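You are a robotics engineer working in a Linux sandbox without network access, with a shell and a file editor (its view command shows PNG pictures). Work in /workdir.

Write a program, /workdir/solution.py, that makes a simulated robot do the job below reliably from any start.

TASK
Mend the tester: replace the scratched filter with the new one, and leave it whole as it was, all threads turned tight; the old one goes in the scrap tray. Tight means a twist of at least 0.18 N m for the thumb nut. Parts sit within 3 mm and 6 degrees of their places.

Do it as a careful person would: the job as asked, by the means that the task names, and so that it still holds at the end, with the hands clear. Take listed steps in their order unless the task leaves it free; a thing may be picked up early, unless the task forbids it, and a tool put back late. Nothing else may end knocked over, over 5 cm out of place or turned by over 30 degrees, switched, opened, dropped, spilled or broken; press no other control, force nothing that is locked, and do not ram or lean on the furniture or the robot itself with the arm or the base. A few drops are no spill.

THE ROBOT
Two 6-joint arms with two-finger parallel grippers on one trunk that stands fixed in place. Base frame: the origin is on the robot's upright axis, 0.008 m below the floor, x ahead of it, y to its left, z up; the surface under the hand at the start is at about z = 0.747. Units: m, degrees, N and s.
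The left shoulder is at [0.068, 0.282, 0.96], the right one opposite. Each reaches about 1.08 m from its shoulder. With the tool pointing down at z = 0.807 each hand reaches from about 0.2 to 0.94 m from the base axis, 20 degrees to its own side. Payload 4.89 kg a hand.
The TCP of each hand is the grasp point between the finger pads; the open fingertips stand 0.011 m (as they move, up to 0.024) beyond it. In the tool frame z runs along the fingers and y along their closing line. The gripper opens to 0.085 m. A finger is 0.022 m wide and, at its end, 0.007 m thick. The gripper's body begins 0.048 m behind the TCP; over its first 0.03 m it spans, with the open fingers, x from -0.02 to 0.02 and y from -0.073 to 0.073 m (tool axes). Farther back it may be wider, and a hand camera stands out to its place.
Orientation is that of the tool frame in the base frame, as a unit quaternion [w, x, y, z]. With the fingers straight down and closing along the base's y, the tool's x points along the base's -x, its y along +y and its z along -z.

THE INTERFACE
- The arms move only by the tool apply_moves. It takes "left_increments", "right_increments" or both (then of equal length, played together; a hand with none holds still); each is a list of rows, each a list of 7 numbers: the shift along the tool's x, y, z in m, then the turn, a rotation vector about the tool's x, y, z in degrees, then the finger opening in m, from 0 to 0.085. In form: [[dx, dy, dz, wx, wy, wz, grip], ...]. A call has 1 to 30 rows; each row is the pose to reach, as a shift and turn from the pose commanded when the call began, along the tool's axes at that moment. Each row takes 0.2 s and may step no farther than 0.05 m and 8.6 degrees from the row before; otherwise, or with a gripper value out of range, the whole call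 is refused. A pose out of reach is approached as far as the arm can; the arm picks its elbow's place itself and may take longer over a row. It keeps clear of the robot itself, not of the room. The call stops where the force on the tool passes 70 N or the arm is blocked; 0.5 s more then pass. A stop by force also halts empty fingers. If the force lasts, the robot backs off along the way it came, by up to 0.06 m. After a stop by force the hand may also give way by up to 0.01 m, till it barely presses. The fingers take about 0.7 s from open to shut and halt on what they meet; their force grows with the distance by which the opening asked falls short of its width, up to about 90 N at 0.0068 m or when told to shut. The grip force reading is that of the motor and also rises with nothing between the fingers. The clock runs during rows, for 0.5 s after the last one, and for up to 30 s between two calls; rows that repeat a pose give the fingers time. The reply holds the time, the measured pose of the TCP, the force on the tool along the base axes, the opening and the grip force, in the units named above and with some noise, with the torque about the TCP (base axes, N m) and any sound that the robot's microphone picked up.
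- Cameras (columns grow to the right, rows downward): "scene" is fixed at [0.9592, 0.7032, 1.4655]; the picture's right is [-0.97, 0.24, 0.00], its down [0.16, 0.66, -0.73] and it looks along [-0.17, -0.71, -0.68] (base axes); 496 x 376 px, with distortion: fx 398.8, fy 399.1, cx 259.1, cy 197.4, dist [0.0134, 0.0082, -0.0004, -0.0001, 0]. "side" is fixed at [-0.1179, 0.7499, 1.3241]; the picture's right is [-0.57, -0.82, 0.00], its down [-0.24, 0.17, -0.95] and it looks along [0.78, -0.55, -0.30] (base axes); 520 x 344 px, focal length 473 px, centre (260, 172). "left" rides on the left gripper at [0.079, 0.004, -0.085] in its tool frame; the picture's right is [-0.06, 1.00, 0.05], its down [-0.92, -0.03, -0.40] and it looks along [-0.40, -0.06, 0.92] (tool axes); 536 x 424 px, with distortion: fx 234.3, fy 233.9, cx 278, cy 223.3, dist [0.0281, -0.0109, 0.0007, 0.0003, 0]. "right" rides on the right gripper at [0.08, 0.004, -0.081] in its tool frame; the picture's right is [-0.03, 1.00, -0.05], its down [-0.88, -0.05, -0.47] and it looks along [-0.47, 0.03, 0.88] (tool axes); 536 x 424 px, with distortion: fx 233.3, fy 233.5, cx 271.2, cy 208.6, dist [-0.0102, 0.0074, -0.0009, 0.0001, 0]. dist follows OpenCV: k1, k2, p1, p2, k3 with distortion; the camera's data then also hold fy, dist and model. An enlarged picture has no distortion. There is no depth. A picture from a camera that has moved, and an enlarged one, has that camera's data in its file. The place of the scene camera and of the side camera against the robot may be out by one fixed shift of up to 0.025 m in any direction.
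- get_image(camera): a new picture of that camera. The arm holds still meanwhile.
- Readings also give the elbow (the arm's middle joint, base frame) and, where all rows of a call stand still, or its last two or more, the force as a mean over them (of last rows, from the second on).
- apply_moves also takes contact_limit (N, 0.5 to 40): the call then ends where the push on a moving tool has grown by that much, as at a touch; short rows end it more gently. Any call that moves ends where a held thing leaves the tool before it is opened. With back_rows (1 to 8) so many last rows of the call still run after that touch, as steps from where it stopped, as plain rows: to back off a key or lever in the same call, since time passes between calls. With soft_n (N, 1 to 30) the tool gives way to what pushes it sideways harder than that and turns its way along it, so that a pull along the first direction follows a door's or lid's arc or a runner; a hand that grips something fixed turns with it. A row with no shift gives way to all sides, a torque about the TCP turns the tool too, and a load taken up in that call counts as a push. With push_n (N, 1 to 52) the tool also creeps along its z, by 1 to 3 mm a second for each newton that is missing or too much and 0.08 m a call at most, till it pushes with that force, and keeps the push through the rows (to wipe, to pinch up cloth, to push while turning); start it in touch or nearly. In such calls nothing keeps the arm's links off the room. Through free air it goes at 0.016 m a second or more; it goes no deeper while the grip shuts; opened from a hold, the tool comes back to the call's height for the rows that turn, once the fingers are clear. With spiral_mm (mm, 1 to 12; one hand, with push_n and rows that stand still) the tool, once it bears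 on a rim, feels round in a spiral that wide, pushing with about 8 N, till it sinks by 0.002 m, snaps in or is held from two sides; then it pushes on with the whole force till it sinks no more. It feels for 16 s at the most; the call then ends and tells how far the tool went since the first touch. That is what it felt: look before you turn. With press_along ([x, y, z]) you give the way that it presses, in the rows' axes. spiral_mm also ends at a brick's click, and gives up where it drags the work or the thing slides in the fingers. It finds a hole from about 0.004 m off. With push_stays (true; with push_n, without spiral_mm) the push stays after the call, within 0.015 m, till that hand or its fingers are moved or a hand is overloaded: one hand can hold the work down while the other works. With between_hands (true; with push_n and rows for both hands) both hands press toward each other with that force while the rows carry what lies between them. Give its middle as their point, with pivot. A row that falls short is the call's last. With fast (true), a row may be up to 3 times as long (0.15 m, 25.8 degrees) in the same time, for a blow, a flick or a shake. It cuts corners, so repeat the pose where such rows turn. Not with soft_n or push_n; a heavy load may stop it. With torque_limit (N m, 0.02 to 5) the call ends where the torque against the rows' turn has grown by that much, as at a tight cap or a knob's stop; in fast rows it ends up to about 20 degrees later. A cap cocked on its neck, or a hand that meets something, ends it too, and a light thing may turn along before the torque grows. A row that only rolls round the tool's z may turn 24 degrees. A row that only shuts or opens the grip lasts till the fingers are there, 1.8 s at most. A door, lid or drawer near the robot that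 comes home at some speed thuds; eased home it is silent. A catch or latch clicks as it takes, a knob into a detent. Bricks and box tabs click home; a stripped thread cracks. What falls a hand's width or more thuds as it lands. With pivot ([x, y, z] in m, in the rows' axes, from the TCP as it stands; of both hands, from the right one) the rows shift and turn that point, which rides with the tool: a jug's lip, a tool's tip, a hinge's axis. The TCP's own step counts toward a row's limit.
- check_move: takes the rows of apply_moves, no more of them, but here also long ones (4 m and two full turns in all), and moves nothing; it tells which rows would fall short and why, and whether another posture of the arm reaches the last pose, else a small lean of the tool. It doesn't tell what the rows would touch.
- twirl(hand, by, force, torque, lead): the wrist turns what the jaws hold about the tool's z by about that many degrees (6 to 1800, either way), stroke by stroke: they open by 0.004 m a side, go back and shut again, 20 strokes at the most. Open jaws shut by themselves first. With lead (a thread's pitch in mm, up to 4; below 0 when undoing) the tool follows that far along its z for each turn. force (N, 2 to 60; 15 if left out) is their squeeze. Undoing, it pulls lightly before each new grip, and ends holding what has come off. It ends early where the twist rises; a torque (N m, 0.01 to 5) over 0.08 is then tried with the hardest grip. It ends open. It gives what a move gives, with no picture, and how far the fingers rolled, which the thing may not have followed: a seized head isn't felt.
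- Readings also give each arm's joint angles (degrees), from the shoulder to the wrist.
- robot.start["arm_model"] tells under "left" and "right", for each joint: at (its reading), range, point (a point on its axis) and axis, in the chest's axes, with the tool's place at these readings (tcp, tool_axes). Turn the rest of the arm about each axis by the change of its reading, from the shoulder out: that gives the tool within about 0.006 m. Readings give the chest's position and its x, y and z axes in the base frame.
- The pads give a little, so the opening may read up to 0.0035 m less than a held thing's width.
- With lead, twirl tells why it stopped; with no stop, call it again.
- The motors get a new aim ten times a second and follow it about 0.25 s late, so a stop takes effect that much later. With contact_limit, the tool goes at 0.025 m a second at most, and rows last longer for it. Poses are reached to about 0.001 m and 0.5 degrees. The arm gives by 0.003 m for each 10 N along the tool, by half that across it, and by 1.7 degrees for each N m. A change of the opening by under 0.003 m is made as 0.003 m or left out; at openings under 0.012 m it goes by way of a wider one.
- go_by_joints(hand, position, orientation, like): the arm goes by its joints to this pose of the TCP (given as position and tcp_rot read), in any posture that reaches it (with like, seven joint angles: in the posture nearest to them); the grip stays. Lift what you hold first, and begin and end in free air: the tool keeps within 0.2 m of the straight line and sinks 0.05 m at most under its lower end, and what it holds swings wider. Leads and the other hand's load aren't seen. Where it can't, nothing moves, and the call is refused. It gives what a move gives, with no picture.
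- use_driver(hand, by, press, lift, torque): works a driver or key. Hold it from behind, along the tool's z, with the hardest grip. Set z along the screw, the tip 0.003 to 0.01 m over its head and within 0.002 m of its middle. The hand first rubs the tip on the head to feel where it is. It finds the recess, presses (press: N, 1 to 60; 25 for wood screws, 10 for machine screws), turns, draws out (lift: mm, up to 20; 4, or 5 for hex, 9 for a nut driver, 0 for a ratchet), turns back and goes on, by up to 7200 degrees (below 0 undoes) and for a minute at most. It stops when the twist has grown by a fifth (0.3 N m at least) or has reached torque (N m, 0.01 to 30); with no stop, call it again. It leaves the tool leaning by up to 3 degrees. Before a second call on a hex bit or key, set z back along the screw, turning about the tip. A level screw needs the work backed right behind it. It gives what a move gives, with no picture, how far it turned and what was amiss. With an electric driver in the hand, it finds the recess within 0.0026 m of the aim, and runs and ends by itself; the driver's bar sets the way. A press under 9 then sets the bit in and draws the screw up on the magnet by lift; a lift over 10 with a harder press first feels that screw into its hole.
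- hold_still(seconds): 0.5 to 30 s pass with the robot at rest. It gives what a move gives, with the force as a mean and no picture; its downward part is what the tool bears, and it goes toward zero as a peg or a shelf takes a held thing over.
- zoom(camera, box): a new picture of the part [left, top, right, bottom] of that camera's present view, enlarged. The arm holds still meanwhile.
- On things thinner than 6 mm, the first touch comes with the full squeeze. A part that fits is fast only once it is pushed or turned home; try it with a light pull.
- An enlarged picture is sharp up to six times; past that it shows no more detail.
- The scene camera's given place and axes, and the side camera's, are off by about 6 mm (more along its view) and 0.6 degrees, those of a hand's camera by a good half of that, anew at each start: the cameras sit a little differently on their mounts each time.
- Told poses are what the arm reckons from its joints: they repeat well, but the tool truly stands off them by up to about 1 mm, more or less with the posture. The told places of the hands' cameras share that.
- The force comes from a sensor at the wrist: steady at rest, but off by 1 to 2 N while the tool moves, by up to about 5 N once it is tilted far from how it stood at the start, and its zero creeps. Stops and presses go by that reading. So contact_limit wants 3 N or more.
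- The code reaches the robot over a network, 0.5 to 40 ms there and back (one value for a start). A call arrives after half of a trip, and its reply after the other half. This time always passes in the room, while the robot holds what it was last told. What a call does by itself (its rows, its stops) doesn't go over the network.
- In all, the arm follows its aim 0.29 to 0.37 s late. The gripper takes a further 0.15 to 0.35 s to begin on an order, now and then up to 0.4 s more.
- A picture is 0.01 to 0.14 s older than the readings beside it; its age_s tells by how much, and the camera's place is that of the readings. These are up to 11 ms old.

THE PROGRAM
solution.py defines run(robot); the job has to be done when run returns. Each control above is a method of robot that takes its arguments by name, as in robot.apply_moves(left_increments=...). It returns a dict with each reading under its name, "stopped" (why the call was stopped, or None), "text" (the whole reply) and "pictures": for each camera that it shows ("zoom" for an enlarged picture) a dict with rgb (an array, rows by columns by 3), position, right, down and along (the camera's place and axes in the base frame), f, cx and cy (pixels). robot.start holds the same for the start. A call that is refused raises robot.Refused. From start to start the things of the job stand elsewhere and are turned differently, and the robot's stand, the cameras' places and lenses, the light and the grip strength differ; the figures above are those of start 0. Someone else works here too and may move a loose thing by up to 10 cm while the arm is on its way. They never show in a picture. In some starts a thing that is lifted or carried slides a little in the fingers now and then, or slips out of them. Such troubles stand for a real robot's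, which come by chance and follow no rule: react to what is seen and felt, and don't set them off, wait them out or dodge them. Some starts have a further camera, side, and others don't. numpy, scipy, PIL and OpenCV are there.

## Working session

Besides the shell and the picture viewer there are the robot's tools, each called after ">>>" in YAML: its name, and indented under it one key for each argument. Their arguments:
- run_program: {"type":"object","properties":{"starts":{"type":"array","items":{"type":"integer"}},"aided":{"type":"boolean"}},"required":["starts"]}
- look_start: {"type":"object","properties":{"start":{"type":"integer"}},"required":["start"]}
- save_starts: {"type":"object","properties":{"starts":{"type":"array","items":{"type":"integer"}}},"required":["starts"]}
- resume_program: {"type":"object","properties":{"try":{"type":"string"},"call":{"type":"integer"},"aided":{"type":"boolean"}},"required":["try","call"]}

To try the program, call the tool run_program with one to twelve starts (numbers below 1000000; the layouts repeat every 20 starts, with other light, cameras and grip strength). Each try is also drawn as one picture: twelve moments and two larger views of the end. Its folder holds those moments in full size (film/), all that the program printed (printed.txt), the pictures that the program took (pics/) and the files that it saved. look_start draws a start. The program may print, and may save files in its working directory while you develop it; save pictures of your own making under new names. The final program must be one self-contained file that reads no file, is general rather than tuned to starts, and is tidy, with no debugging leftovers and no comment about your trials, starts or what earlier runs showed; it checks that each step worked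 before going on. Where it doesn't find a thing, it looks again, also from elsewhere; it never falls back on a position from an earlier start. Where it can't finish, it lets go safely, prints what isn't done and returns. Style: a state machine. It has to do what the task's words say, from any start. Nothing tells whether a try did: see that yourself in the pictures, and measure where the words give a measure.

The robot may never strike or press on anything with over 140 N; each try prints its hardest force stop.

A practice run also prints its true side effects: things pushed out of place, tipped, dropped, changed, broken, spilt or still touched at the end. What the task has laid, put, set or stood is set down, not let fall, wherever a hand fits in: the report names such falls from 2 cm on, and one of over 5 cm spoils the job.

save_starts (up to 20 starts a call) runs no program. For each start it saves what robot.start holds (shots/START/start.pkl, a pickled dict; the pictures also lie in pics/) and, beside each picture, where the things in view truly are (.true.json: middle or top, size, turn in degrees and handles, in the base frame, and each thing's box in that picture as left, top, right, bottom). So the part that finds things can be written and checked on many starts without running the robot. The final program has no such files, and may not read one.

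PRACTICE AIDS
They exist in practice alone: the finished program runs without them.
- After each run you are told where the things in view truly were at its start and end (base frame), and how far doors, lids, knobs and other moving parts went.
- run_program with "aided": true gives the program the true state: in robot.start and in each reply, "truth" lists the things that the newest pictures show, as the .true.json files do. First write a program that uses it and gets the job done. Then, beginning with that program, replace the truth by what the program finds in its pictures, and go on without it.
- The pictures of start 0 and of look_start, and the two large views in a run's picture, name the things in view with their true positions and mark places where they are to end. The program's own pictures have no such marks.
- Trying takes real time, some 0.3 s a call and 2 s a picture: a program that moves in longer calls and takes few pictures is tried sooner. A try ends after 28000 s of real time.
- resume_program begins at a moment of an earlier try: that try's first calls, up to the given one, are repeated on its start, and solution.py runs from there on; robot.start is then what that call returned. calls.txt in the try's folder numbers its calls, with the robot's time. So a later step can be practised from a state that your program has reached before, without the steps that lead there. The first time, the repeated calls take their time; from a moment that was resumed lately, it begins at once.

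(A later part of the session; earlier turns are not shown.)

```bash
cd /workdir && cat src/e_bench.py src/f_plan.py
```

```text
# ---------------------------------------------------------------- the bench

@dataclass(eq=False)
class Part(Body):
    """A part of the tester; its measures are in mm."""
    seat: tuple = ()       # its place on the base
    tips: tuple = ()       # heights over its foot at which the fingertips may take it, the best first
    mounted: bool = True

    @property
    def width(self):
        solid = self.shape.solids[0]
        return 2 * (solid.b or solid.a) * self.mm

    @property
    def asides(self):
        """How far from its middle it may be taken, the best first."""
        return (0,) if self.shape.round else (0, 0.025, -0.025, 0.05, -0.05)

    def holds(self, pitch, aside):
        """Its poses in the tool's frame, for a hand that leans by so many degrees about the closing line.

        A leaning pad takes a round part near its lowest corner. At a steep pitch the fingertips stay
        off the ground both when the part stands and when it lies.
        """
        steep, (across, up, _) = abs(pitch) > 30, np.abs(heading(pitch)) * FINGER_HALF_WIDTH
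        if self.shape.round:
            past = min(max(across - 4.5 * MM, 4.5 * MM), self.width / 2 - 2 * MM - across) if steep else across - 4.5 * MM
            aside = np.sign(pitch) * past
        for tips, roll in product(sorted(self.tips) if steep else self.tips, (0,) if self.shape.round else (0, 180)):
            R = hand_axes(roll) @ turn([0, pitch, 0])
            height = tips * self.mm + up if abs(pitch) < 90 else (self.shape.height - tips) * self.mm - up
            tip = UP * height + aside * hand_axes(roll)[:, 0]
            yield Pose(tip - R[:, 2] * fingertip(self.width), R).inverse()


class Bench:
    """Where everything is, as far as the robot knows."""

    def __init__(self, board):
        def pair(name, shape, z, tips):
            return [Part(name, shape, Pose(), seat=(x, 0, z), tips=tips) for x in (-STUD, STUD)]

        self.board = board
        self.base = Body("tester base", BASE, board.pose)
        self.tray = Body("scrap tray", TRAY, board.pose)
        self.nuts = pair("thumb nut", NUT, NUT_SEAT, (4.0, 1.8))
        self.tubes = pair("spacer tube", TUBE, TUBE_SEAT, (21.0, 36.0))
        self.bridge = Part("eyepiece bridge", BRIDGE, Pose(), seat=(0, 0, BRIDGE_SEAT), tips=(-5.0, 1.5, 3.5))
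        self.stage = Part("stage plate", STAGE, Pose(), seat=(0, 0, STAGE_SEAT), tips=(-5.0, 1.5, 3.5))
        self.old = Part("scratched filter", OLD_FILTER, Pose(), seat=(0, 0, POCKET_FLOOR), tips=(4.6, 7.0))
        self.new = Part("new filter", NEW_FILTER, board.pose, seat=self.old.seat, tips=(6.0, 7.0), mounted=False)
        self.stack = [*self.nuts, self.bridge, *self.tubes, self.stage]     # in the order in which they come off
        self.parts = [*self.stack, self.old, self.new]
        self.lost = [self.new, self.tray]
        self.sure = []     # things just seen from all round, which a single picture cannot put in doubt
        self.set_tester(board.pose, board.scale)

    @property
    def floor(self):
        return self.base.pose.p[2]

    @property
    def stud_top(self):
        return self.floor + STUD_TOP * self.base.mm

    @property
    def table(self):
        return replace(self.board, name="table", shape=TABLE)

    @property
    def fittings(self):
        """The rails and pegs on the board."""
        return replace(self.board, shape=Shape(BOARD.solids[1:]))

    @property
    def leaflet(self):
        """The leaflet, wherever it may lean behind the board."""
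        foot = self.board.place(-UP * BOARD_THICKNESS) + self.away * (MAT_WIDTH + 8) * self.board.mm
        return Body("leaflet", LEAFLET, level(foot, bearing(self.away) - 90) @ Pose(R=turn([-30, 0, 0])))

    @property
    def away(self):
        """The direction across the board, away from the robot."""
        across = self.board.pose.R[:, 1]
        return across * np.sign(across @ self.board.pose.p)

    def tester(self):
        return [self.base] + [part for part in self.parts if part.mounted]

    def loose(self):
        return [thing for thing in [self.tray, *self.parts] if thing not in self.tester() + self.lost]

    def things(self, *but):
        return [thing for thing in self.tester() + self.loose() if thing not in but]

    def obstacles(self, *but):
        return [*self.things(*but), self.board, self.table, self.leaflet]

    def seat(self, part):
        return self.base.pose @ Pose(np.array(part.seat) * self.base.mm)

    def in_tray(self, part):
        return part is not self.tray and np.abs(self.tray.local(part.middle)).max() < 24

    def lose(self, thing):
        if thing in self.parts:
            thing.mounted = False
        if thing not in self.lost:
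            self.lost.append(thing)

    # -------------------------------------------- the tester as a whole

    def set_tester(self, pose, scale):
        """Set the tester's pose and the kit's size, with the mounted parts right on their seats."""
        self.base.pose = pose
        for thing in [self.base, *self.parts]:
            thing.scale = scale
        for part in self.tester()[1:]:
            part.pose = self.seat(part)

    def fit_tester(self, views, capture, size=0.0, camera=0.0):
        """Fit the tester's place to the views and, as far as asked, its level and size and the camera's mount."""
        bodies, origin = self.tester(), self.base.pose.p

        def build(x):
            R, growth = turn(UP * x[3]), 1 + x[4]
            return ([replace(body, pose=Pose(origin + x[:3] + R @ (body.pose.p - origin) * growth, R @ body.pose.R),
                             scale=body.scale * growth) for body in bodies], Pose(x[5:8], turn(x[8:])))

        spread = np.r_[2 * capture, 2 * capture, size * 15 * MM, 3.0, size * 0.03, camera * np.repeat([4 * MM, 0.4], 3)]
        moved, mount = build(fit(build, spread, views, self.things(*bodies), capture))
        for body, fitted in zip(bodies, moved):
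            body.pose, body.scale = fitted.pose, fitted.scale
        return mount

    def tester_match(self, views):
        """How well the tester, as it is thought to stand, fits the views."""
        matches = [judge(body, views, self.things(body)) for body in self.tester() if not body.shape.round]
        return sum(match.edges * match.seen for match in matches) / max(sum(match.seen for match in matches), 0.2)

    def seek_tester(self, views, radius, size=0.0):
        """Look for the tester on the board, within a radius of where it is thought to be."""
        start, scale, found = self.base.pose, self.base.scale, []
        shifts = disc(radius, 7 * MM)
        shifts = shifts[np.abs((start.p + shifts - self.board.pose.p) @ self.away) < 0.14]
        for _, motion in rate(self.tester(), views, shifts, np.arange(-90, 90, 5), 5 * MM):
            self.set_tester(motion @ start, scale)
            self.fit_tester(views, 6 * MM, size)
            found.append((self.tester_match(views), self.base.pose, self.base.scale))
        score, pose, scale = max(found + [(0.22, start, scale)], key=lambda entry: entry[0])
        note("seek_tester", [(round(f[0], 2), f[1].p.round(3)) for f in found])
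        self.set_tester(pose, scale)
        return pose is not start

    # -------------------------------------------- single things

    def settle(self, thing, views, capture):
        """The best fit of a thing near where it is thought to be, as far as its seat or the ground lets it move."""
        others = [other for other in self.things() if other.pose is not thing.pose]
        if thing not in self.tester():
            spin = 0 if thing.shape.round and thing.pose.tilt < 1 else 5.0
            return refine(thing, views, others, [2 * capture, 2 * capture, 0, 0, 0, spin], capture)
        if thing.shape is not NUT:
            return refine(thing, views, others, [0.4 * MM, 0.4 * MM, 0, 0, 0, 0 if thing.shape.round else 0.5])
        starts = [thing.at(self.seat(thing).raised(height * MM)) for height in (0, 3, 6, 9)]
        return max((refine(start, views, others, [0.2 * MM, 0.2 * MM, 3 * MM, 0, 0, 0]) for start in starts),
                   key=lambda match: match.edges)

    def seek(self, thing, views, centre, radius):
        """Look for a lost thing that stands upright on the mat, within a radius."""
        others, matches = self.things(), []
        body = thing.at(level([*centre[:2], self.floor], thing.pose.yaw))
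        for _, motion in rate([body], views, disc(radius, 1.3 * thing.shape.slop), thing.shape.yaws, thing.shape.slop, 6):
            match = self.settle(body.at(motion @ body.pose), views, 1.5 * thing.shape.slop)
            on_mat = self.board.distance(match.body.pose.p) < 1 * MM
            note("seek", thing.name, match.body.pose.p.round(3), round(match.edges, 2), round(match.paint, 2), round(match.seen, 2))
            if match.good and on_mat and min(other.distance(match.body.middle) for other in others) > 6 * MM:
                matches.append(match)
        if matches:
            thing.pose = max(matches, key=lambda match: match.score).body.pose
            self.lost.remove(thing)

    def track(self, view, but):
        """Check the loose things that the view should show; those that have gone are lost."""
        for thing in self.loose():
            if thing is but or thing in self.sure or self.in_tray(thing) or view.pixels_per_metre(thing.middle) < 600:
                continue
            match = self.settle(thing, [view], 2 * MM)
            note("track", thing.name, ((match.body.pose.p - thing.pose.p) * 1e3).round(1), round(match.edges, 2), round(match.paint, 2), round(match.seen, 2))
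            fewest = 0.12 if thing.shape is TUBE else 0.3 if match.paint > 0.4 else 0.55
            if match.seen > 0.6 and match.edges < fewest:
                self.lose(thing)
            elif match.seen > 0.5 and match.good and view.pixels_per_metre(thing.middle) > 1100:
                thing.pose = match.body.pose

    def grounds(self, thing, spots):
        """The spots, each at every level at which the thing could lie there."""
        spots = spots[(spots - self.board.pose.p) @ self.away < (MAT_WIDTH + 10) * self.board.mm]
        bodies, found = [self.table, self.board, *self.things()], []
        for body in bodies:
            for solid in body.shape.solids:
                if body.pose.tilt < 10 and (solid.b or solid.a) > 4:
                    over = solid.beside(body.local(spots)) < thing.shape.solids[0].a
                    found.append(lifted(spots[over, :2], body.place([solid.x, solid.y, solid.z1])[2]))
        found = np.vstack(found)
        return found[np.all([body.distance(found + 4 * MM * UP) > 0 for body in bodies], axis=0)]

    def guesses(self, thing, views, centre, radius):
        """Where and how a lost thing may lie within a radius, fitted to the views; the best first."""
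        shape, tile, rated = thing.shape, 0.09, []
        views = [view.without([self.board, *self.things()]) for view in views]
        stances = [(thing.pose.yaw, 0), *TOPPLED.get(shape, ())]
        for spot in disc(radius, tile) + [*centre[:2], self.floor]:
            shifts = self.grounds(thing, spot + disc(min(0.72 * tile, radius), 1.3 * shape.slop)) - spot
            for body in (thing.resting(spot, *stance) for stance in stances if len(shifts)):
                rated += [(score, body.at(motion @ body.pose))
                          for score, motion in rate([body], views, shifts, shape.yaws, shape.slop, 2, 48)]
        picked = [thing]
        for _, body in sorted(rated, key=lambda entry: -entry[0]):
            if len(picked) < 20 and sum(norm(body.middle - other.middle) < 0.02 for other in picked) < 5:
                picked.append(body)
        spread = np.repeat([3 * shape.slop, 8.0], 3)
        matches = [refine(body, views, self.things(), spread, 1.5 * shape.slop) for body in picked]
        for match in matches:     # a thing at rest neither floats nor sinks in
            match.edges *= ramp(abs(gaps(match.body, self.obstacles()).min()), 10 * MM, 2.5 * MM)
        return sorted(matches, key=lambda match: -match.score)


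def find_board(views):
    """The green work board: first its long sides, then, by its ends and rails, where along them and which way round it lies."""
    def fitted(body):
        def build(x):
            return [replace(body, pose=level(body.pose.p + x[:3], body.pose.yaw + x[3]), scale=body.scale + x[4])], Pose()

        return judge(build(fit(build, [0.02, 0.02, 6 * MM, 3.0, 0.03], views, [], 0.016))[0][0], views, [])

    mat = Body("work board", MAT, level([0.75, 0.0, 0.752]), 0.96)
    matches = []
    for _, motion in rate([mat], views, disc(0.45, 0.02), np.arange(-180, 0, 4), 0.014, keep=2):
        board = replace(fitted(mat.at(motion @ mat.pose)).body, shape=BOARD)
        slides = np.outer(np.arange(-0.3, 0.3, 0.008), board.pose.R[:, 0])
        matches += [fitted(board.at(slide @ board.pose)) for _, slide in rate([board], views, slides, [0, 180], 0.008, count=400)]
    note("boards", [(m.body.pose.p.round(3), round(m.body.pose.yaw), round(m.edges, 2), round(m.paint, 2)) for m in matches])
    return max(matches, key=lambda match: match.score, default=Match(mat))


# ---------------------------------------------------------------- planning

class Goal(Enum):
    BENCH = "taken off and set aside"
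    TRAY = "put in the scrap tray"
    SEAT = "fitted"


@dataclass
class Plan:
    """One transfer: the hand, its hold on the part, its poses to pick it up and to let it go, and where the part goes."""
    hand: Hand
    hold: Pose
    pick: Pose
    place: Pose
    goal: Goal
    target: Pose


class Planner:
    """Finds hand poses, parking places and paths that keep clear of things."""

    def __init__(self, bench):
        self.bench = bench
        self.failed = []     # hand poses that did not work, and that others are preferred to

    def headroom(self, pose, on_tester):
        """How far a part has to rise from this pose to be free."""
        return self.bench.stud_top + 6 * MM - pose.p[2] if on_tester else 0.03

    def failures(self, tool):
        return sum(norm(tool.p - bad.p) < 0.01 and norm(turn_vector(tool.R.T @ bad.R)) < 25 for bad in self.failed)

    def stance(self, hand, part, pose, hold, on_tester):
        """The roomiest hand pose that holds the part at this pose, or None."""
        obstacles, options = self.bench.obstacles(part), []
        for twin in part.at(pose).twins():
            tool = twin @ hold.inverse()
            if self.failures(tool) < 2 and hand.reaches(tool) and hand.reaches(tool.raised(self.headroom(pose, on_tester)), 0.0):
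                options.append((0.15 * (hand.posture(tool)[0] / 180) ** 2 + 0.5 * self.failures(tool), tool))
        best, least = None, np.inf
        for cost, tool in options:
            room = gaps(Body("hand", hand_shape(round((part.width + 2 * GAP) / MM)), tool), obstacles)
            cost += (ramp(room, 0.02, 0.0) ** 2).sum()
            if cost < least and room.min() > 0:
                best, least = tool, cost
        return best

    def rail_places(self):
        board = self.bench.board
        return [board.pose @ level(np.array([np.mean(RAILS) - out, side - 4, RAIL_HEIGHT]) * board.mm, flip)
                for out in (0, 18) for side in (-50, 50) for flip in (0, 180)]

    def is_free(self, part, pose):
        return (gaps(part.at(pose), self.bench.things(part)).min() > 0.012
                and all(norm((pose.p - bad.p)[:2]) > 0.03 for bad in self.failed))

    def parking(self, part):
        """Places for a part, the best first: on the mat, else before the board."""
        bench, board = self.bench, self.bench.board
        others = [*bench.things(part), bench.fittings, *(bench.stage.at(pose) for pose in self.rail_places()[::2])]
        half = np.abs(part.shape.hull[:, :2]).max(0) + 8
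        rows = [(y, 0.0) for y in np.linspace(-1, 1, 15) * (MAT_WIDTH - half[1])]
        rows += [(-bench.away @ board.pose.R[:, 1] * (MAT_WIDTH + half[1] + out), -BOARD_THICKNESS) for out in (25, 60, 95)]
        spots = board.place([(x, y, z) for x in np.linspace(-1, 1, 45) * (MAT_LENGTH - half[0] - 40) for y, z in rows])
        outline = lifted(part.shape.solids[0].outline(20.0)[0], 6) * part.mm @ board.pose.R.T
        room = np.min([other.distance(spots[:, None] + outline).min(1) for other in others], axis=0)
        cost = (np.linalg.norm(spots - bench.base.pose.p, axis=1) + 0.5 * spots[:, 0] + 5 * np.maximum(0.05 - room, 0)
                + 0.2 * (spots[:, 2] < board.pose.p[2] - 5 * MM) + np.where(room > 0.02, 0, np.inf))
        while cost.min() < np.inf:
            spot = spots[np.argmin(cost)]
            cost[np.linalg.norm(spots - spot, axis=1) < 0.03] = np.inf
            yield from (level(spot, board.pose.yaw + flip) for flip in ((0,) if part.shape.round else (0, 180)))

    def targets(self, part, goal, tilt):
        tray = self.bench.tray
        if goal is Goal.SEAT:
            return [self.bench.seat(part)]
        if goal is Goal.TRAY:
            return [tray.pose.raised(TRAY_FLOOR * tray.mm)]
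        places = self.parking(part)
        if tilt:
            places = (part.resting(pose.p, yaw, tilt).pose for pose in places for yaw in (0, 60, -60, 180)[:1 + tilt % 180])
        elif not part.shape.round:
            places = chain(self.rail_places(), places)
        return (pose for pose in places if self.is_free(part, pose))

    def transfers(self, hands, part, start, mounted, goal, tilt):
        """The ways to take the part from a pose to the goal in one go, leaving it at this tilt; the best first."""
        middle = round(start.tilt + tilt) / 2
        pitches = dict.fromkeys(sense * (middle + more) for more in (0, 9, -9, 18, -18, 27, -27) for sense in (1, -1))
        if (mounted and part.shape in (NUT, OLD_FILTER)) or (goal is Goal.SEAT and part.shape is NUT):
            pitches = [0]
        for aside, pitch, hand in product(part.asides, pitches, hands):
            for hold in part.holds(pitch, aside):
                pick = self.stance(hand, part, start, hold, mounted)
                for target in self.targets(part, goal, tilt) if pick else ():
                    place = self.stance(hand, part, target, hold, goal is Goal.SEAT)
                    if place:
                        yield Plan(hand, hold, pick, place, goal, target)

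    def first_of(self, hands, part, start, mounted, legs):
        """The first of the transfers that make these legs, each a goal and a tilt; or None."""
        for plan in islice(self.transfers(hands, part, start, mounted, *legs[0]), 40):
            if len(legs) == 1 or self.first_of(hands, part, plan.target, False, legs[1:]):
                return plan
        return None

    def plan(self, hands, part, goal):
        """The next transfer, or None. A toppled part is righted by quarter turns; a hemmed-in one first goes into the open."""
        tilt = 90 * round(part.pose.tilt / 90)
        legs = [(Goal.BENCH, less) for less in range(tilt - 90, -1, -90)] or [(goal, 0)]
        return (self.first_of(hands, part, part.pose, part.mounted, legs)
                or self.first_of(hands, part, part.pose, part.mounted, [(Goal.BENCH, tilt), *legs]))

    def strokes(self, hand, part):
        """Pairs of poses between which the shut fingers push a part toward the open, the best first."""
        bench, hull = self.bench, part.hull
        obstacles, walls = bench.obstacles(part), [*bench.things(part), bench.fittings, bench.leaflet]
        leans = [(0, 0, 0), *(lean * heading(way) for lean in (20, 40) for way in range(0, 360, 45))]

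        def room(ahead):
            found = [gaps(part.at(part.pose.moved(ahead * far)), walls).min() for far in (0.01, 0.025, 0.05)]
            return min(found) + found[-1]

        for ahead in sorted(map(heading, bearing(part.pose.R[:, 1]) + np.arange(0, 360, 22.5)), key=room)[:5:-1]:
            rear = hull[hull @ ahead < (hull @ ahead).min() + 4 * MM].mean(0)
            levels = (max(rear[2] - 5 * MM, part.bottom + 2 * MM), rear[2] + 4 * MM)
            for z, aside, lean, roll in product(levels, (0, 20, -20), leans, (90, -90, 0, 180)):
                R = hand_axes(bearing(ahead) + roll, lean)
                start = hand.above(Pose(rear - 0.017 * heading(bearing(ahead) + aside) - R[:, 2] * fingertip(0.0), R), z)
                before, at, past = sweep = [hand.bodies(start.moved(ahead * far))[0] for far in (0.0, 0.025, 0.06)]
                if (not self.failures(start) and gaps(before, [part]).min() > 0 and gaps(at, [part]).min() < -1.5 * MM
                        and all(hand.reaches(body.pose) and gaps(body, obstacles).min() > 1 * MM for body in sweep)):
                    yield start, past.pose

    def onward(self, plan):
        """The rest of the transfer, for the hold and the bench as they are now.

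        At worst the part is set aside, if need be with the fingertips meeting the ground just before it does.
        """
        hand, part = plan.hand, plan.hand.load
        for goal, short in ((plan.goal, 0.0), (Goal.BENCH, 0.0), (Goal.BENCH, 7 * MM)):
            kept = [plan.target] if goal is Goal.BENCH and self.is_free(part, plan.target) else []
            for target in chain(kept, self.targets(part, goal, round(plan.target.tilt))):
                place = self.stance(hand, part, target.raised(short), hand.hold, goal is Goal.SEAT)
                if place:
                    return replace(plan, place=place.raised(-short), goal=goal, target=target)
        raise Trouble(f"there is no place for the {part.name}")

    def route(self, hand, goal):
        """The corners of the lowest clear way to the goal: up, across and down."""
        obstacles, start = self.bench.obstacles(hand.load), hand.pose

        def room(pose):
            return np.min([gaps(body, obstacles) for body in hand.bodies(pose)], axis=0)

        wanted = np.clip(np.minimum(room(start), room(goal)) - 1 * MM, 8 * MM, 18 * MM)
        top = self.bench.floor + 0.3
        for z in [*np.arange(min(start.p[2], goal.p[2]), top, 0.02), top]:
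            one, two = (pose if pose.p[2] >= z else hand.within_reach(pose.at_height(z)) for pose in (start, goal))
            if all((room(pose) > wanted).all() for pose in hand.line(one, two, 0.02, 12.0)):
                break
        return [pose for pose in (one, two) if pose is not start and pose is not goal] + [goal]

    def vantages(self, hand, point):
        """Hand poses from which the camera sees a point from all round, none of them near the wall."""
        bench = self.bench
        above = Pose(point, FINGERS_DOWN).at_height(bench.stud_top)
        for roll, shift in ((100, (0.01, 0, 0.06)), (0, (-0.08, 0.11, 0.1)), (0, (-0.08, -0.11, 0.1)), (-100, (0.01, 0, 0.06))):
            direction = hand.arm_bearing(above)[0] + roll
            spot = level(above.p, direction)(shift)
            spot -= bench.away * max((spot - bench.board.pose.p) @ bench.away - 0.07, 0.0)
            yield hand.within_reach(Pose(spot, hand_axes(direction)), 8 * MM)
```

```bash
cd /workdir && cat src/b_shapes.py; cat dev/hook.py; cat dev/sum.sh
```

```text
# ---------------------------------------------------------------- shapes

@dataclass
class Solid:
    """An upright box (half sizes a, b) or, without b, a cylinder of radius a; in mm."""
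    paint: str
    z0: float
    z1: float
    a: float
    b: float = None
    x: float = 0.0
    y: float = 0.0
    chamfer: float = 0.0

    def outline(self, spacing, fewest=28):
        """Points round the footprint and their outward normals."""
        if self.b is None:
            angles = np.linspace(0, 2 * np.pi, max(fewest, int(9 * self.a / spacing)), endpoint=False)
            normals = np.c_[np.cos(angles), np.sin(angles)]
            return normals * self.a + [self.x, self.y], normals
        points, normals = [], []
        for normal, length in (((1, 0), self.b), ((-1, 0), self.b), ((0, 1), self.a), ((0, -1), self.a)):
            count = max(2, int(2 * length / spacing))
            along = (2 * np.arange(count) + 1) / count - 1
            points.append((normal + np.outer(along, normal[::-1])) * [self.a, self.b])
            normals.append(np.tile(normal, (count, 1)))
        return np.vstack(points) + [self.x, self.y], np.vstack(normals).astype(float)

    @cached_property
    def hull(self):
        """Points all over the outside, to measure clearances with."""
        ring, _ = self.outline(max(9.0, self.a / 10) if self.b else 18.0, 16)
        if self.b:
            ring = np.vstack([ring, [(self.x + i * self.a, self.y + k * self.b) for i in (-1, 1) for k in (-1, 1)]])
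        return np.vstack([lifted(ring, z) for z in np.linspace(self.z0, self.z1, 2 + int((self.z1 - self.z0) / 20))])

    @cached_property
    def cores(self):
        """Plain solids that block the sight as this one does."""
        cut = self.chamfer
        return [replace(self, z0=self.z0 + cut, z1=self.z1 - cut), replace(self, a=self.a - 1.6 * cut)] if cut else [self]

    def beside(self, points):
        """Signed distance from the footprint."""
        x, y = points[..., 0] - self.x, points[..., 1] - self.y
        if self.b is None:
            return np.hypot(x, y) - self.a
        return corner_distance(np.abs(x) - self.a, np.abs(y) - self.b)

    def distance(self, points):
        return corner_distance(self.beside(points), np.maximum(self.z0 - points[..., 2], points[..., 2] - self.z1))

    def crossing(self, eye, rays, skin):
        """Where the rays enter and leave the solid, as shares of their length."""
        enter, leave = np.zeros(len(rays)), np.ones(len(rays))
        slabs = [(2, self.z0, self.z1)]
        if self.b is None:
            offset = eye[:2] - [self.x, self.y]
            square = np.maximum((rays[:, :2] ** 2).sum(1), 1e-9)
            middle = -(rays[:, :2] @ offset) / square
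            half = np.sqrt(np.maximum(middle ** 2 - (offset @ offset - (self.a - skin) ** 2) / square, 0))
            enter, leave = np.maximum(enter, middle - half), np.minimum(leave, middle + half)
        else:
            slabs += [(0, self.x - self.a, self.x + self.a), (1, self.y - self.b, self.y + self.b)]
        for axis, low, high in slabs:
            along = np.where(np.abs(rays[:, axis]) < 1e-9, 1e-9, rays[:, axis])
            one, two = (low + skin - eye[axis]) / along, (high - skin - eye[axis]) / along
            enter, leave = np.maximum(enter, np.minimum(one, two)), np.minimum(leave, np.maximum(one, two))
        return enter, leave


def corner_distance(one, two):
    return np.hypot(np.maximum(one, 0), np.maximum(two, 0)) + np.minimum(np.maximum(one, two), 0)


def lifted(points, z):
    return np.c_[points, np.full(len(points), float(z))]


class Shape:
    """Solids less holes, with points along its edges and on its faces."""

    def __init__(self, solids, holes=(), spacing=2.0, rough=0.15):
        self.solids, self.holes = list(solids), list(holes)
        self.spacing, self.rough = spacing, rough     # between its edge points; by which its true edges may be off
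        self.round = all(solid.b is None for solid in self.solids)
        self.height = max(solid.z1 for solid in self.solids)
        self.reversible = all(solid.z0 + solid.z1 == self.height for solid in self.solids)
        self.slop = (2.5 if self.round else 5) * MM                 # how coarsely it may be looked for,
        self.yaws = [0] if self.round else np.arange(-90, 90, 5)    # and in which turns

    def distance(self, points):
        return np.min([solid.distance(points) for solid in self.solids], axis=0)

    def contains(self, points):
        inside = self.distance(points) < 0
        for hole in self.holes:
            inside &= hole.distance(points) > 0
        return inside

    @cached_property
    def rims(self):
        """The level edges: points, tangents, and the way from each to the foot of its wall."""
        points, tangents, walls = [], [], []
        for solid in self.solids + self.holes:
            outline, normals = solid.outline(self.spacing)
            for z, inward in ((solid.z0, UP), (solid.z1, -UP)):
                ring, out = lifted(outline, z), lifted(normals, 0)
                filled = sum(self.contains(ring + 0.2 * (i * out + k * UP)).astype(int) for i in (-1, 1) for k in (-1, 1))
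                edge = filled % 2 == 1
                points.append(ring[edge] + inward * solid.chamfer)
                tangents.append(np.cross(UP, out)[edge])
                walls.append(np.tile(UP * (solid.z0 - z), (edge.sum(), 1)))
        return np.vstack(points), np.vstack(tangents), np.vstack(walls)

    def edges(self, eye):
        """Points and tangents: the rims, the upright edges, and the cylinders' outlines as the eye sees them."""
        rims, tangents, _ = self.rims
        points = [rims]
        for solid in self.solids:
            offset = eye[:2] - [solid.x, solid.y]
            if solid.b is not None:
                feet = [(i * solid.a, k * solid.b) for i in (-1, 1) for k in (-1, 1)]
            elif norm(offset) > 1.5 * solid.a:
                spread = np.degrees(np.arccos(solid.a / norm(offset)))
                feet = [heading(bearing(offset) + side * spread)[:2] * solid.a for side in (-1, 1)]
            else:
                continue
            heights = np.arange(solid.z0 + 1.5, solid.z1 - 1.4, self.spacing)
            points += [np.outer(heights, UP) + [solid.x + x, solid.y + y, 0] for x, y in feet]
        points = np.vstack(points)
        return points, np.vstack([tangents, np.tile(UP, (len(points) - len(rims), 1))])

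    @cached_property
    def faces(self):
        """Points on the faces, away from their edges, and the paint of each."""
        points, paints = [], []
        for solid in self.solids:
            outline, _ = solid.outline(3 * self.spacing, 4)
            middle = np.array([solid.x, solid.y])
            rings = [lifted(middle + (outline - middle) * share, z) for share in (0.3, 0.6, 0.9) for z in (solid.z0, solid.z1)]
            rings += [lifted(outline, z) for z in np.arange(solid.z0 + 3, solid.z1 - 2, 10)]
            found = np.vstack(rings)
            for hole in self.holes:
                found = found[(hole.beside(found) > 1.0) | (found[:, 2] < hole.z0) | (found[:, 2] > hole.z1)]
            points.append(found)
            paints += [solid.paint] * len(found)
        return np.vstack(points), np.array(paints)

    @cached_property
    def hull(self):
        return np.vstack([solid.hull for solid in self.solids])

    def hides(self, eye, points, skin):
        rays = points - eye
        hidden = np.zeros(len(points), bool)
        for core in (core for solid in self.solids for core in solid.cores):
            enter, leave = core.crossing(eye, rays, skin)
            hit = leave > enter
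            for hole in self.holes if hit.any() else ():
                hit &= np.maximum(*(hole.distance(eye + rays * t[:, None]) for t in (enter, leave))) > max(skin, 0)
            hidden |= hit
        return hidden


@dataclass(eq=False)
class Body:
    """A thing in the room: a shape, placed and scaled."""
    name: str
    shape: Shape
    pose: Pose
    scale: float = 1.0
    skin: float = 0.12     # how deep, in mm, a ray may graze it and still pass

    @property
    def mm(self):
        return self.scale * MM

    @property
    def middle(self):
        return self.place(UP * self.shape.height / 2)

    @property
    def hull(self):
        return self.place(self.shape.hull)

    @property
    def top(self):
        return self.hull[:, 2].max()

    @property
    def bottom(self):
        return self.hull[:, 2].min()

    def place(self, points):
        return self.pose(np.asarray(points, float) * self.mm)

    def local(self, points):
        return (points - self.pose.p) @ self.pose.R / self.mm

    def distance(self, points):
        return self.shape.distance(self.local(points)) * self.mm

    def at(self, pose):
        return replace(self, pose=pose)

    def turned(self, R):
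        """Turned about its middle."""
        return self.at(Pose(self.middle + R @ (self.pose.p - self.middle), R @ self.pose.R))

    def resting(self, spot, yaw=0.0, tilt=0.0):
        """Tipped over by so many degrees, with its middle above a spot on the ground."""
        body = self.at(level(spot)).turned(turn(UP * yaw) @ turn([0, tilt, 0]))
        return body.at(body.pose.raised(spot[2] - body.bottom))

    def offset(self, other):
        """How far it is shifted, and how far turned, against the other."""
        return norm(self.middle - other.middle), norm(turn_vector(self.pose.R.T @ other.pose.R))

    def reversed(self):
        return self.turned(turn(self.pose.R[:, 1] * 180))

    def twins(self):
        """The poses that cannot be told from its own, leaving out those that stand it on its head."""
        ends = [self, self.reversed()] if self.shape.reversible and self.pose.tilt > 60 else [self]
        return [end.pose @ level((0, 0, 0), yaw) for end in ends for yaw in (range(0, 360, 15) if self.shape.round else (0,))]

    def plain_pose(self):
        """Of the poses that look alike, the upright one with its y axis level; a tilt too small to measure is dropped."""
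        body = self.reversed() if self.shape.reversible and self.pose.tilt > 90 else self
        axis, tilt = body.pose.R[:, 2], body.pose.tilt
        if abs(wrap(tilt, 90)) < (3.5 if self.shape.round else 1.0):
            tilt -= wrap(tilt, 90)
        R = turn(UP * bearing(axis)) @ turn([0, tilt, 0])
        return body.turned(R @ body.pose.R.T if self.shape.round else turn(swing(axis, R[:, 2]))).pose


def gaps(mover, obstacles):
    """The distances from a body to each solid of the obstacles."""
    hull, found = mover.hull, []
    for obstacle in obstacles:
        points = obstacle.local(hull)
        for solid in obstacle.shape.solids:
            gap = solid.distance(points).min() * obstacle.mm
            if gap < 0.03 and solid.a < 100:
                gap = min(gap, mover.distance(obstacle.place(solid.hull)).min())
            found.append(gap)
    return np.array(found)


# The kit's proportions, in mm for studs 120 mm apart; its true size is measured at each start.
STUD, STUD_TOP, EYEPIECE_RIM = 60.0, 128.0, 22.7
BLOCK_TOP, POCKET_FLOOR, STAGE_SEAT, TUBE_SEAT, BRIDGE_SEAT, NUT_SEAT = 36.0, 32.3, 44.6, 52.7, 108.0, 116.0
BOARD_THICKNESS, RAIL_HEIGHT, TRAY_FLOOR = 11.0, 10.0, 4.0
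MAT_LENGTH, MAT_WIDTH, RAILS = 356.5, 126.5, (-187.0, -277.0)


def at_studs(solid):
    return [replace(solid, x=x) for x in (-STUD, STUD)]


BASE = Shape([Solid("white", 0, BLOCK_TOP, 80, 45), *at_studs(Solid("metal", BLOCK_TOP, STAGE_SEAT, 9)),
              *at_studs(Solid("metal", STAGE_SEAT, STUD_TOP, 4, chamfer=1))],
             [Solid("", POCKET_FLOOR, BLOCK_TOP, 26.5)], spacing=2.5)
NEW_FILTER, OLD_FILTER = (Shape([Solid("black", 0, 12, 26, chamfer=1), Solid(glass, 4, 8, 20.9)],
                                [Solid("", 8.1, 12, 21.1), Solid("", 0, 3.9, 21.1)]) for glass in ("black", "brass"))
STAGE = Shape([Solid("blue", 0, 8, 75, 28)], [Solid("", 0, 8, 21.2), *at_studs(Solid("", 0, 8, 5))], spacing=2.5)
TUBE = Shape([Solid("metal", 0, 55, 9)], [Solid("", 0, 55, 5)], spacing=1.5)
BRIDGE = Shape([Solid("black", 0, 8, 75, 28), Solid("metal", 8, 20, 25)],
               [Solid("", 0, 20, 20.4), *at_studs(Solid("", 0, 8, 5))], spacing=2.5)
NUT = Shape([Solid("brass", 4.8, 15, 13.5), Solid("brass", 0, 4.8, 8)], [Solid("", 0, 15, 4.2)], spacing=1.5)
TRAY = Shape([Solid("red", 0, TRAY_FLOOR, 48, 48),
              *(Solid("red", TRAY_FLOOR, 21, 1.5, 48, x=side) for side in (-46.5, 46.5)),
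              *(Solid("red", TRAY_FLOOR, 21, 45, 1.5, y=side) for side in (-46.5, 46.5))], spacing=4.0, rough=1.3)
MAT = Shape([Solid("green", -BOARD_THICKNESS, 0, MAT_LENGTH, MAT_WIDTH)], spacing=8.0, rough=1.0)
BOARD = Shape([*MAT.solids,
               *(Solid("white", 0, RAIL_HEIGHT, 5, 95, x=x, y=-4) for x in RAILS),
               *(Solid("white", 0, 15, 3.7, x=x, y=-81) for x in (-40, 40))], spacing=8.0, rough=1.0)
TABLE = Shape([Solid("", -30, -BOARD_THICKNESS, 900, 900)])
LEAFLET = Shape([Solid("", 0, 320, MAT_LENGTH, 20, y=20)])

# The turns and tilts at which a fallen part can come to rest; a nut can also lean on its collar and its rim.
TOPPLED = {NUT: [(0, 180), *product(range(0, 360, 20), (41, 90))], BRIDGE: [(0, 180)],
           **{shape: [(yaw, 90) for yaw in range(0, 180, 10)] for shape in (TUBE, OLD_FILTER, NEW_FILTER)}}


@lru_cache(maxsize=None)
def hand_shape(opening, camera=True):
    """The gripper with its camera and wrist in the tool's frame, for an opening in mm."""
    tip, half = fingertip(opening * MM) / MM, opening / 2

    def pair(z0, z1, a, inner, outer):
        return [Solid("", z0, z1, a, (outer - inner) / 2, y=side * (outer + inner) / 2) for side in (-1, 1)]

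    return Shape([*pair(tip - 38, tip, 11, half, half + 7.5),
                  *pair(tip - 38, tip - 5, 8, half + 7.5, half + 15),
                  *pair(tip - 60, tip - 36, 19.5, half - 6, half + 32),
                  Solid("", -95, -58, 19.5, max(63.0, half + 31)),
                  *pair(-58, tip - 60, 19.5, max(half - 22, 4), max(56.0, half + 32)),
                  Solid("", -290, -86, 42),
                  Solid("", -165, -100, 14, 24, x=-52),
                  *[Solid("", -130, -86, 34, 24, x=74), Solid("", -290, -100, 52)] * camera])

# ======== development wrapper ========
import pickle as _pk, time as _tm, traceback as _tb, io as _io, base64 as _b64, zlib as _z
np.set_printoptions(suppress=True,linewidth=250,precision=4,legacy='1.25')
_LOG=open('log.txt','w'); _SNAP=open('snap.pkl','wb')
class _P(_pk.Pickler):
    def persistent_id(s,o):
        if isinstance(o,Link): return ('link',)
        if isinstance(o,View): return ('view',)
        if isinstance(o,type) and globals().get(o.__name__) is o: return ('g',o.__name__)
        if isinstance(o,Shape):
            for k,v in globals().items():
                if v is o: return ('g',k)
def _restore(data,link):
    class U(_pk.Unpickler):
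        def persistent_load(s,p): return link if p[0]=='link' else None if p[0]=='view' else globals()[p[1]]
    return U(_io.BytesIO(data)).load()
def _brief(x):
    if isinstance(x,list) and x and isinstance(x[0],dict): return [(t.get('centre',t.get('top')),t.get('yaw'),t.get('tilt')) for t in x]
    return x
def note(*a):
    if a[0]=='STATE':
        job=a[-1]; b=_io.BytesIO(); _P(b).dump(job); _pk.dump((REC.n,a[1],b.getvalue()),_SNAP); _SNAP.flush(); a=a[:-1]+(f'@{REC.n}',)
        if REC.truth and job.part and a[1] in('GRASP','CHOOSE','RECOVER','SET_DOWN','INSERT'):
            ts=REC.things(job.part.name)
            if ts:
                t=min(ts,key=lambda t:norm(job.part.middle-t['centre'])); a+=('err',((job.part.middle-t['centre'])*1e3).round(1),'tilt',t['tilt'])
    print(*map(_brief,a),file=_LOG,flush=True)
class _Rec:
    def __init__(s,robot):
        s._r=robot; s.start=robot.start; s.Refused=robot.Refused; s.n=0; s.truth=robot.start.get('truth')
        s.f=open('rec.pkl','wb'); s._dump('start',{},robot.start); s.t0=_tm.time()
    def _dump(s,name,kw,o):
        o=dict(o); o['n']=s.n; o.pop('text',None)
        if 'pictures' in o: o['pictures']={c:{**p,'rgb':cv2.imencode('.jpg',np.ascontiguousarray(p['rgb']),[cv2.IMWRITE_JPEG_QUALITY,96,cv2.IMWRITE_JPEG_SAMPLING_FACTOR,cv2.IMWRITE_JPEG_SAMPLING_FACTOR_444])[1]} for c,p in o['pictures'].items()}
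        _pk.dump((name,kw,o),s.f); s.f.flush()
    def things(s,name): return [t for t in (s.truth or []) if t['name']==name]
    def __getattr__(s,name):
        def f(**kw):
            if s.n>1400 or _tm.time()-s.t0>9000: raise RuntimeError('dev cap')
            try: o=getattr(s._r,name)(**kw)
            except s.Refused as e:
                s.n+=1; note('   REFUSED',name,e); s._dump(name,kw,{'refused':str(e)}); raise
            s.n+=1; s._dump(name,kw,o)
            if o.get('truth'): s.truth=o['truth']
            if name in('zoom','get_image'): note(f'   #{s.n} {name}',*kw.values()); return o
            h=kw.get('hand') or ('left' if 'left_increments' in kw else 'right')
            rows=kw.get(h+'_increments',[[0]*7]); r=rows[-1]
            ex={k:v for k,v in o.items() if not k.startswith(('left','right','chest','stopped ')) and k not in('text','pictures','truth','clock') and v is not None}
            note(f"   #{s.n} t={o['clock']} {h[0]} n={len(rows)} [{r[0]*1e3:.1f} {r[1]*1e3:.1f} {r[2]*1e3:.1f}|{r[3]:.0f} {r[4]:.0f} {r[5]:.0f}|{r[6]*1e3:.1f}]",
                 *[f'{k[:4]}={v}' for k,v in kw.items() if 'incr' not in k],'%.1f %.1f %.1f'%tuple(np.array(o[h+'_position'])*1e3),'F',*o.get(h+'_mean force',o[h+'_contact_force']),'Tz',o[h+'_ft_torque'][2],'w',round(o[h+'_width']*1e3,1),o[h+'_gripper_force'],'j',round(o[h+'_joint angles'][6]),*[f'{k}:{str(v)[11:18]+str(v)[29:75] if k=="stopped" else str(v)[:60]}' for k,v in ex.items()])
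            return o
        return f
_run=run
def run(robot):
    global REC
    REC=_Rec(robot)
    try:
        if 'RESUME' in globals():
            n,state,data,start=_pk.loads(_z.decompress(_b64.b64decode(RESUME))); REC.n=n
            for p in start['pictures'].values(): p['rgb']=cv2.imdecode(p['rgb'],1)
            REC.start={**start,**robot.start,'pictures':start['pictures']}; link=Link(REC); job=_restore(data,link)
            for h in job.hands: h.first_view=View(start['pictures'][h.side])
            fresh=Job(REC)
            for k,v in vars(fresh).items(): vars(job).setdefault(k,v)
            job.link=link
            if 'experiment' in globals(): experiment(job)
            else: job.run(State[state])
        else: _run(REC)
    except Exception:
        note(_tb.format_exc()); print(_tb.format_exc()[-600:])
    note('real time',round(_tm.time()-REC.t0),'cpu',round(_tm.process_time()))
#!/bin/bash
# summary of a run: troubles, searches, twists, pecks
for d in /workdir/runs/$1_start*; do
 echo "== $(basename $d) $(tail -1 $d/log.txt) twist $(grep '^twist' $d/log.txt | awk '{printf "%s ",$2}')"
 awk '/^STATE/{ if(st=="INSERT" && n>1) print "  pecks",n,cur; st=$2; cur=$0; n=0 } /^down/{n++} /^TROUBLE/{print "  ",substr(cur,7,45),"->",$0} /^STATE (SEARCH|GIVE_UP)/{print "  ",$0} /Traceback/{print}' $d/log.txt
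done
```

```bash
cd /workdir && cat src/c_vision.py
```

```text
# ---------------------------------------------------------------- seeing

def ramp(values, low, high):
    return np.clip((values - low) / (high - low), 0, 1)


class View:
    """A picture without distortion, its camera, its edges and its paints."""

    BINS = 12

    def __init__(self, picture, mount=None, near=()):
        self.picture = picture
        self.near = list(near)     # the hand, where it was for this picture
        self.told = Pose(picture["position"], Rotation.from_matrix(
            np.column_stack([picture[axis] for axis in ("right", "down", "along")])).as_matrix())
        self.camera = self.told @ (mount or Pose())
        self.f = float(picture["f"])
        self.centre = np.array([picture["cx"], picture["cy"]]) - 0.5
        rgb = np.ascontiguousarray(picture["rgb"]).astype(np.float32)
        if "dist" in picture:
            ideal = np.array([[self.f, 0, self.centre[0]], [0, self.f, self.centre[1]], [0, 0, 1]])
            real = ideal.copy()
            real[1, 1] = picture["fy"]
            maps = cv2.initUndistortRectifyMap(real, np.array(picture["dist"], float), None, ideal,
                                               rgb.shape[1::-1], cv2.CV_32FC1)
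            rgb = cv2.remap(rgb, *maps, cv2.INTER_LINEAR, borderMode=cv2.BORDER_REPLICATE)
        self.rgb = rgb
        self.size = np.array(rgb.shape[1::-1])
        smooth = cv2.GaussianBlur(np.log(rgb + 25), (0, 0), 0.9)
        self.slopes = [cv2.Sobel(smooth, cv2.CV_32F, *order, scale=1 / 8) for order in ((1, 0), (0, 1))]
        self.widened = {}
        self.faint = max(2.6 * float(np.median(np.linalg.norm(self.slopes[0], axis=2))), 0.012)

    def project(self, points, camera=None):
        camera = camera or self.camera
        seen = (points - camera.p) @ camera.R
        return self.f * seen[..., :2] / np.maximum(seen[..., 2:], 0.01) + self.centre

    def frames(self, pixels, margin=3):
        return np.all((pixels > margin) & (pixels < self.size - 1 - margin), axis=-1)

    def pixels_per_metre(self, point):
        return self.f / max((point - self.camera.p) @ self.camera.R[:, 2], 0.03)

    def shows(self, points, body, others):
        """Which points of the body are in the picture and not hidden."""
        shown = self.frames(self.project(points))
        for other, skin in [(body, 0.12), *((other, other.skin) for other in others)]:
            if other is not None and shown.any():
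                shown[shown] = ~other.shape.hides(other.local(self.camera.p), other.local(points[shown]), skin)
        return shown

    def edges_of(self, body, others):
        """The body's edges that this view can show: points and tangents in the body's frame."""
        rims, _, walls = body.shape.rims
        points, tangents = body.shape.edges(body.local(self.camera.p))
        shown = self.shows(body.place(points), body, others)
        feet = body.place(rims + walls)
        wall = np.linalg.norm(self.project(feet) - self.project(body.place(rims)), axis=1)
        shown[:len(rims)] &= ~((wall > 0.01) & (wall < 4) & self.shows(feet, body, []))
        return points[shown], tangents[shown]

    def without(self, bodies):
        """This view, less the edges that the bodies account for."""
        rest = View(self.picture, self.told.inverse() @ self.camera, self.near)
        kept = np.ones(self.rgb.shape[:2], np.uint8)
        for body in bodies:
            points, tangents = self.edges_of(body, [other for other in bodies if other is not body])
            ends = [self.project(body.place(points + side * body.shape.spacing * tangents)) for side in (-0.5, 0.5)]
            thickness = 2 + (1 + body.shape.rough) * MM * self.pixels_per_metre(body.middle)
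            cv2.polylines(kept, list(np.rint(np.stack(ends, 1)).astype(np.int32)), False, 0, int(round(thickness)))
        rest.slopes = [slope * kept[..., None] for slope in rest.slopes]
        return rest

    def normals(self, points, tangents):
        along = unit(self.project(points + tangents * 0.1 * MM) - self.project(points))
        return along[..., ::-1] * [-1, 1]

    def crossings(self, pixels, normals, reach):
        """Edges met along each normal: their offsets, and their weights (zero where there is none)."""
        steps = np.arange(-reach - 1, reach + 2)
        at = (pixels[:, None] + normals[:, None] * steps[:, None]).astype(np.float32)
        du, dv = (cv2.remap(slope, at[..., 0], at[..., 1], cv2.INTER_LINEAR) for slope in self.slopes)
        nu, nv = normals[:, 0, None, None], normals[:, 1, None, None]
        across, along = np.linalg.norm(du * nu + dv * nv, axis=2), np.linalg.norm(du * nv - dv * nu, axis=2)
        before, here, after = across[:, :-2], across[:, 1:-1], across[:, 2:]
        peak = (here > before) & (here >= after) & (here > self.faint) & (here > 1.7 * along[:, 1:-1])
        offsets = steps[1:-1] + np.clip(0.5 * (before - after) / np.minimum(before - 2 * here + after, -1e-9), -0.5, 0.5)
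        return offsets, peak * here / (here + 3 * self.faint)

    @cached_property
    def edge_maps(self):
        """Edge strength from 0 to 1, for each direction of the normal."""
        du, dv = self.slopes
        uu, uv, vv = (du * du).sum(2), (du * dv).sum(2), (dv * dv).sum(2)
        strength = np.maximum(np.sqrt(np.hypot(uu - vv, 2 * uv)) - self.faint, 0)
        strength *= (strength / np.maximum(cv2.dilate(strength, np.ones((3, 3))), 1e-6)) ** 6
        angle = 0.5 * np.arctan2(2 * uv, uu - vv)
        return [(strength / (strength + 2 * self.faint) * np.cos(angle - np.pi * k / self.BINS) ** 16).astype(np.float32)
                for k in range(self.BINS)]

    def near_edges(self, slop):
        """The edge maps, widened so that they forgive a miss of so many pixels."""
        slop = int(np.clip(round(slop), 1, 20))
        if slop not in self.widened:
            brush = cv2.getStructuringElement(cv2.MORPH_ELLIPSE, (2 * slop + 1,) * 2)
            self.widened[slop] = np.array([cv2.GaussianBlur(cv2.dilate(edges, brush), (0, 0), slop / 2)
                                           for edges in self.edge_maps], np.float16)
        return self.widened[slop]

    @cached_property
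    def paints(self):
        """For each paint, how much each pixel looks like it, from 0 to 1."""
        red, green, blue = np.moveaxis(np.log(cv2.GaussianBlur(self.rgb, (0, 0), 1.2) + 8), 2, 0)
        warm, cool = red - green, blue - green
        light = (red + green + blue) / 3
        light = light - np.percentile(light, 75)
        grey = ramp(np.abs(warm), 0.32, 0.2) * ramp(np.abs(cool + 0.05), 0.5, 0.3)
        glint = 0.8 * ramp(np.exp(np.minimum(red, green)), 230, 250)
        return {"green": ramp(warm, 0.02, -0.12) * ramp(cool, -0.02, -0.12),
                "blue": ramp(blue - red, 0.2, 0.4) * ramp(cool, 0.0, 0.12),
                "red": ramp(warm, 0.42, 0.65),
                "brass": np.maximum(ramp(cool, -0.2, -0.5) * ramp(warm, -0.2, -0.05) * ramp(warm, 0.75, 0.55), glint),
                "black": ramp(light, -0.1, -0.6) * ramp(np.abs(warm), 0.5, 0.3),
                "white": grey * ramp(light, -0.8, -0.2),
                "metal": 0.6 + 0.4 * grey}

    def lookup(self, image, pixels, *layer):
        u, v = np.moveaxis(np.clip(np.rint(pixels), 0, self.size - 1).astype(int), -1, 0)
        return image[(*layer, v, u)] * self.frames(pixels, 0)


@dataclass
class Match:
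    """How well a body fits the pictures."""
    body: Body
    edges: float = 0.0     # share of its visible edges that the pictures show
    paint: float = 0.0     # share of its visible faces that have the right colour
    seen: float = 0.0      # share of its edges that nothing else hides

    @property
    def score(self):
        return self.edges * (0.5 + 0.5 * self.paint) * min(1.0, 0.4 + self.seen)

    @property
    def good(self):
        return self.edges > 0.42 and self.paint > max(0.3, 1 - self.edges) and self.seen > 0.2


def judge(body, views, others):
    hits, colours, free = [], [], 0
    for view in views:
        blocking = others + view.near
        points, tangents = view.edges_of(body, blocking)
        rims = body.shape.rims[0]
        free = max(free, len(points) / max((~body.shape.hides(body.local(view.camera.p), rims, 0.12)).sum(), 1))
        if len(points):
            world = body.place(points)
            offsets, weights = view.crossings(view.project(world), view.normals(world, tangents @ body.pose.R.T), 3)
            within = 0.8 + body.shape.rough * MM * view.pixels_per_metre(body.middle)
            hits.append(((weights > 0) & (np.abs(offsets) < within)).any(1))
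        faces, paints = body.shape.faces
        shown = view.shows(body.place(faces), body, blocking)
        colours += [view.lookup(view.paints[paint], view.project(body.place(faces[shown & (paints == paint)])))
                    for paint in set(paints[shown])]
    if not hits or not colours:
        return Match(body)
    return Match(body, float(np.concatenate(hits).mean()), float(np.concatenate(colours).mean()), min(float(free), 1.0))


def fit(build, spread, views, others, capture=1.5 * MM):
    """Fit a model to the edges in the pictures.

    build(x) gives the bodies and a correction of the cameras for the parameters x, which are
    expected within spread of zero. Returns the best x.
    """
    axes = np.diag(spread)[np.flatnonzero(spread)]
    x = np.zeros(len(axes))
    for width in (capture, capture / 2, capture / 4, 0.0, 0.0):
        bodies, mount = build(x @ axes)
        nudged = [build(x @ axes + 1e-3 * axis) for axis in axes]
        rows = []
        for view in views:
            for i, body in enumerate(bodies):
                points, tangents = view.edges_of(body, bodies[:i] + bodies[i + 1:] + others + view.near)
                if not len(points):
                    continue
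                pixels = view.project(body.place(points), view.camera @ mount)
                normals = view.normals(body.place(points), tangents @ body.pose.R.T)
                sigma = max(max(width, body.shape.rough * MM) * view.pixels_per_metre(body.middle), 0.9)
                slope = [((view.project(b[i].place(points), view.camera @ m) - pixels) * normals).sum(1) for b, m in nudged]
                rows.append((np.array(slope).T * 1e3, *view.crossings(pixels, normals, int(3 * sigma) + 2), sigma))
        step = np.zeros(len(x))
        for _ in range(6):
            normal, pull = np.eye(len(x)), -x
            for slope, offsets, weights, sigma in rows:
                odds = weights * np.exp(-0.5 * ((offsets - (slope @ step)[:, None]) / sigma) ** 2)
                total = odds.sum(1)
                aim = (odds * offsets).sum(1) / np.maximum(total, 1e-12)
                weight = total / (total + 0.3) / (2 * sigma) ** 2
                normal = normal + slope.T @ (slope * weight[:, None])
                pull = pull + slope.T @ (aim * weight)
            step = np.linalg.solve(normal, pull)
        x = x + step
    return x @ axes


def nudge(body, x):
    """The body shifted by x[:3] and turned about its middle by x[3:6]."""
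    return body.at(body.pose.moved(x[:3])).turned(turn(x[3:6]))


def refine(body, views, others, spread, capture=1.5 * MM):
    x = fit(lambda x: ([nudge(body, x)], Pose()), spread, views, others, capture)
    return judge(nudge(body, x), views, others)


def samples(bodies, eye, count):
    """Some of what the eye sees of the bodies: points on edges, their tangents, points on faces, their paints."""
    def seen(points):
        return ~np.any([body.shape.hides(body.local(eye), body.local(points), body.skin) for body in bodies], axis=0)

    def thinned(most, points, values):
        points, values = np.concatenate(points), np.concatenate(values)
        picks = np.flatnonzero(seen(points))
        picks = picks[np.linspace(0, len(picks) - 1, min(most, len(picks))).astype(int)]
        return points[picks], values[picks]

    edges, faces = [], []
    for body in bodies:
        points, tangents = body.shape.edges(body.local(eye))
        edges.append((body.place(points), tangents @ body.pose.R.T))
        faces.append((body.place(body.shape.faces[0]), body.shape.faces[1]))
    return *thinned(count, *zip(*edges)), *thinned(count // 4, *zip(*faces))


def rate(bodies, views, shifts, yaws, slop, keep=4, count=100):
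    """The likeliest placements of the bodies, shifted and turned as one: their scores and motions.

    Turned bodies are judged by what is seen of them from straight above.
    """
    origin = bodies[0].pose.p
    turns = np.array([turn(UP * yaw) for yaw in yaws])
    shift_of, turn_of = (grid.ravel() for grid in np.meshgrid(np.arange(len(shifts)), np.arange(len(yaws))))

    def placed(points, chosen):
        return ((points - origin) @ turns.transpose(0, 2, 1))[turn_of[chosen]] + (origin + shifts[shift_of[chosen]])[:, None]

    sampled = [(view, *samples(bodies, view.camera.p if len(yaws) == 1 else origin + 5 * UP, count)) for view in views]
    colour = np.zeros(len(shift_of))
    for chunk in np.array_split(np.arange(len(colour)), 1 + len(colour) // 20000):
        for view, _, _, faces, paints in sampled:
            for paint in set(paints):
                pixels = view.project(placed(faces[paints == paint], chunk))
                colour[chunk] += view.lookup(view.paints[paint], pixels).sum(1) / len(paints)
    chosen = np.argsort(-colour)[:30000]
    score = 0.5 * colour[chosen]
    for view, edges, tangents, _, _ in sampled:
        maps = view.near_edges(slop * view.pixels_per_metre(origin + shifts.mean(0)))
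        for chunk in np.array_split(np.arange(len(chosen)), 1 + len(chosen) // 4000):
            pixels = view.project(placed(edges, chosen[chunk]))
            along = view.project(placed(edges + tangents * MM, chosen[chunk])) - pixels
            layer = np.rint(np.arctan2(along[..., 0], -along[..., 1]) / np.pi * View.BINS).astype(int) % View.BINS
            score[chunk] += view.lookup(maps, pixels, layer).mean(1)
    found = []
    while len(found) < keep and score.max() > 0:
        best = chosen[np.argmax(score)]
        R = turns[turn_of[best]]
        found.append((score.max(), Pose(origin + shifts[shift_of[best]] - R @ origin, R)))
        close = np.linalg.norm(shifts[shift_of[chosen]] - shifts[shift_of[best]], axis=1) < 5 * slop
        score[close & (np.abs(wrap(np.array(yaws)[turn_of[chosen]] - yaws[turn_of[best]])) < 15)] = 0
    return found


def disc(radius, step):
    """A grid of level shifts within a radius."""
    ticks = np.arange(-int(radius / step), int(radius / step) + 1) * step
    return np.array([(x, y, 0) for x in ticks for y in ticks if np.hypot(x, y) <= radius])
```

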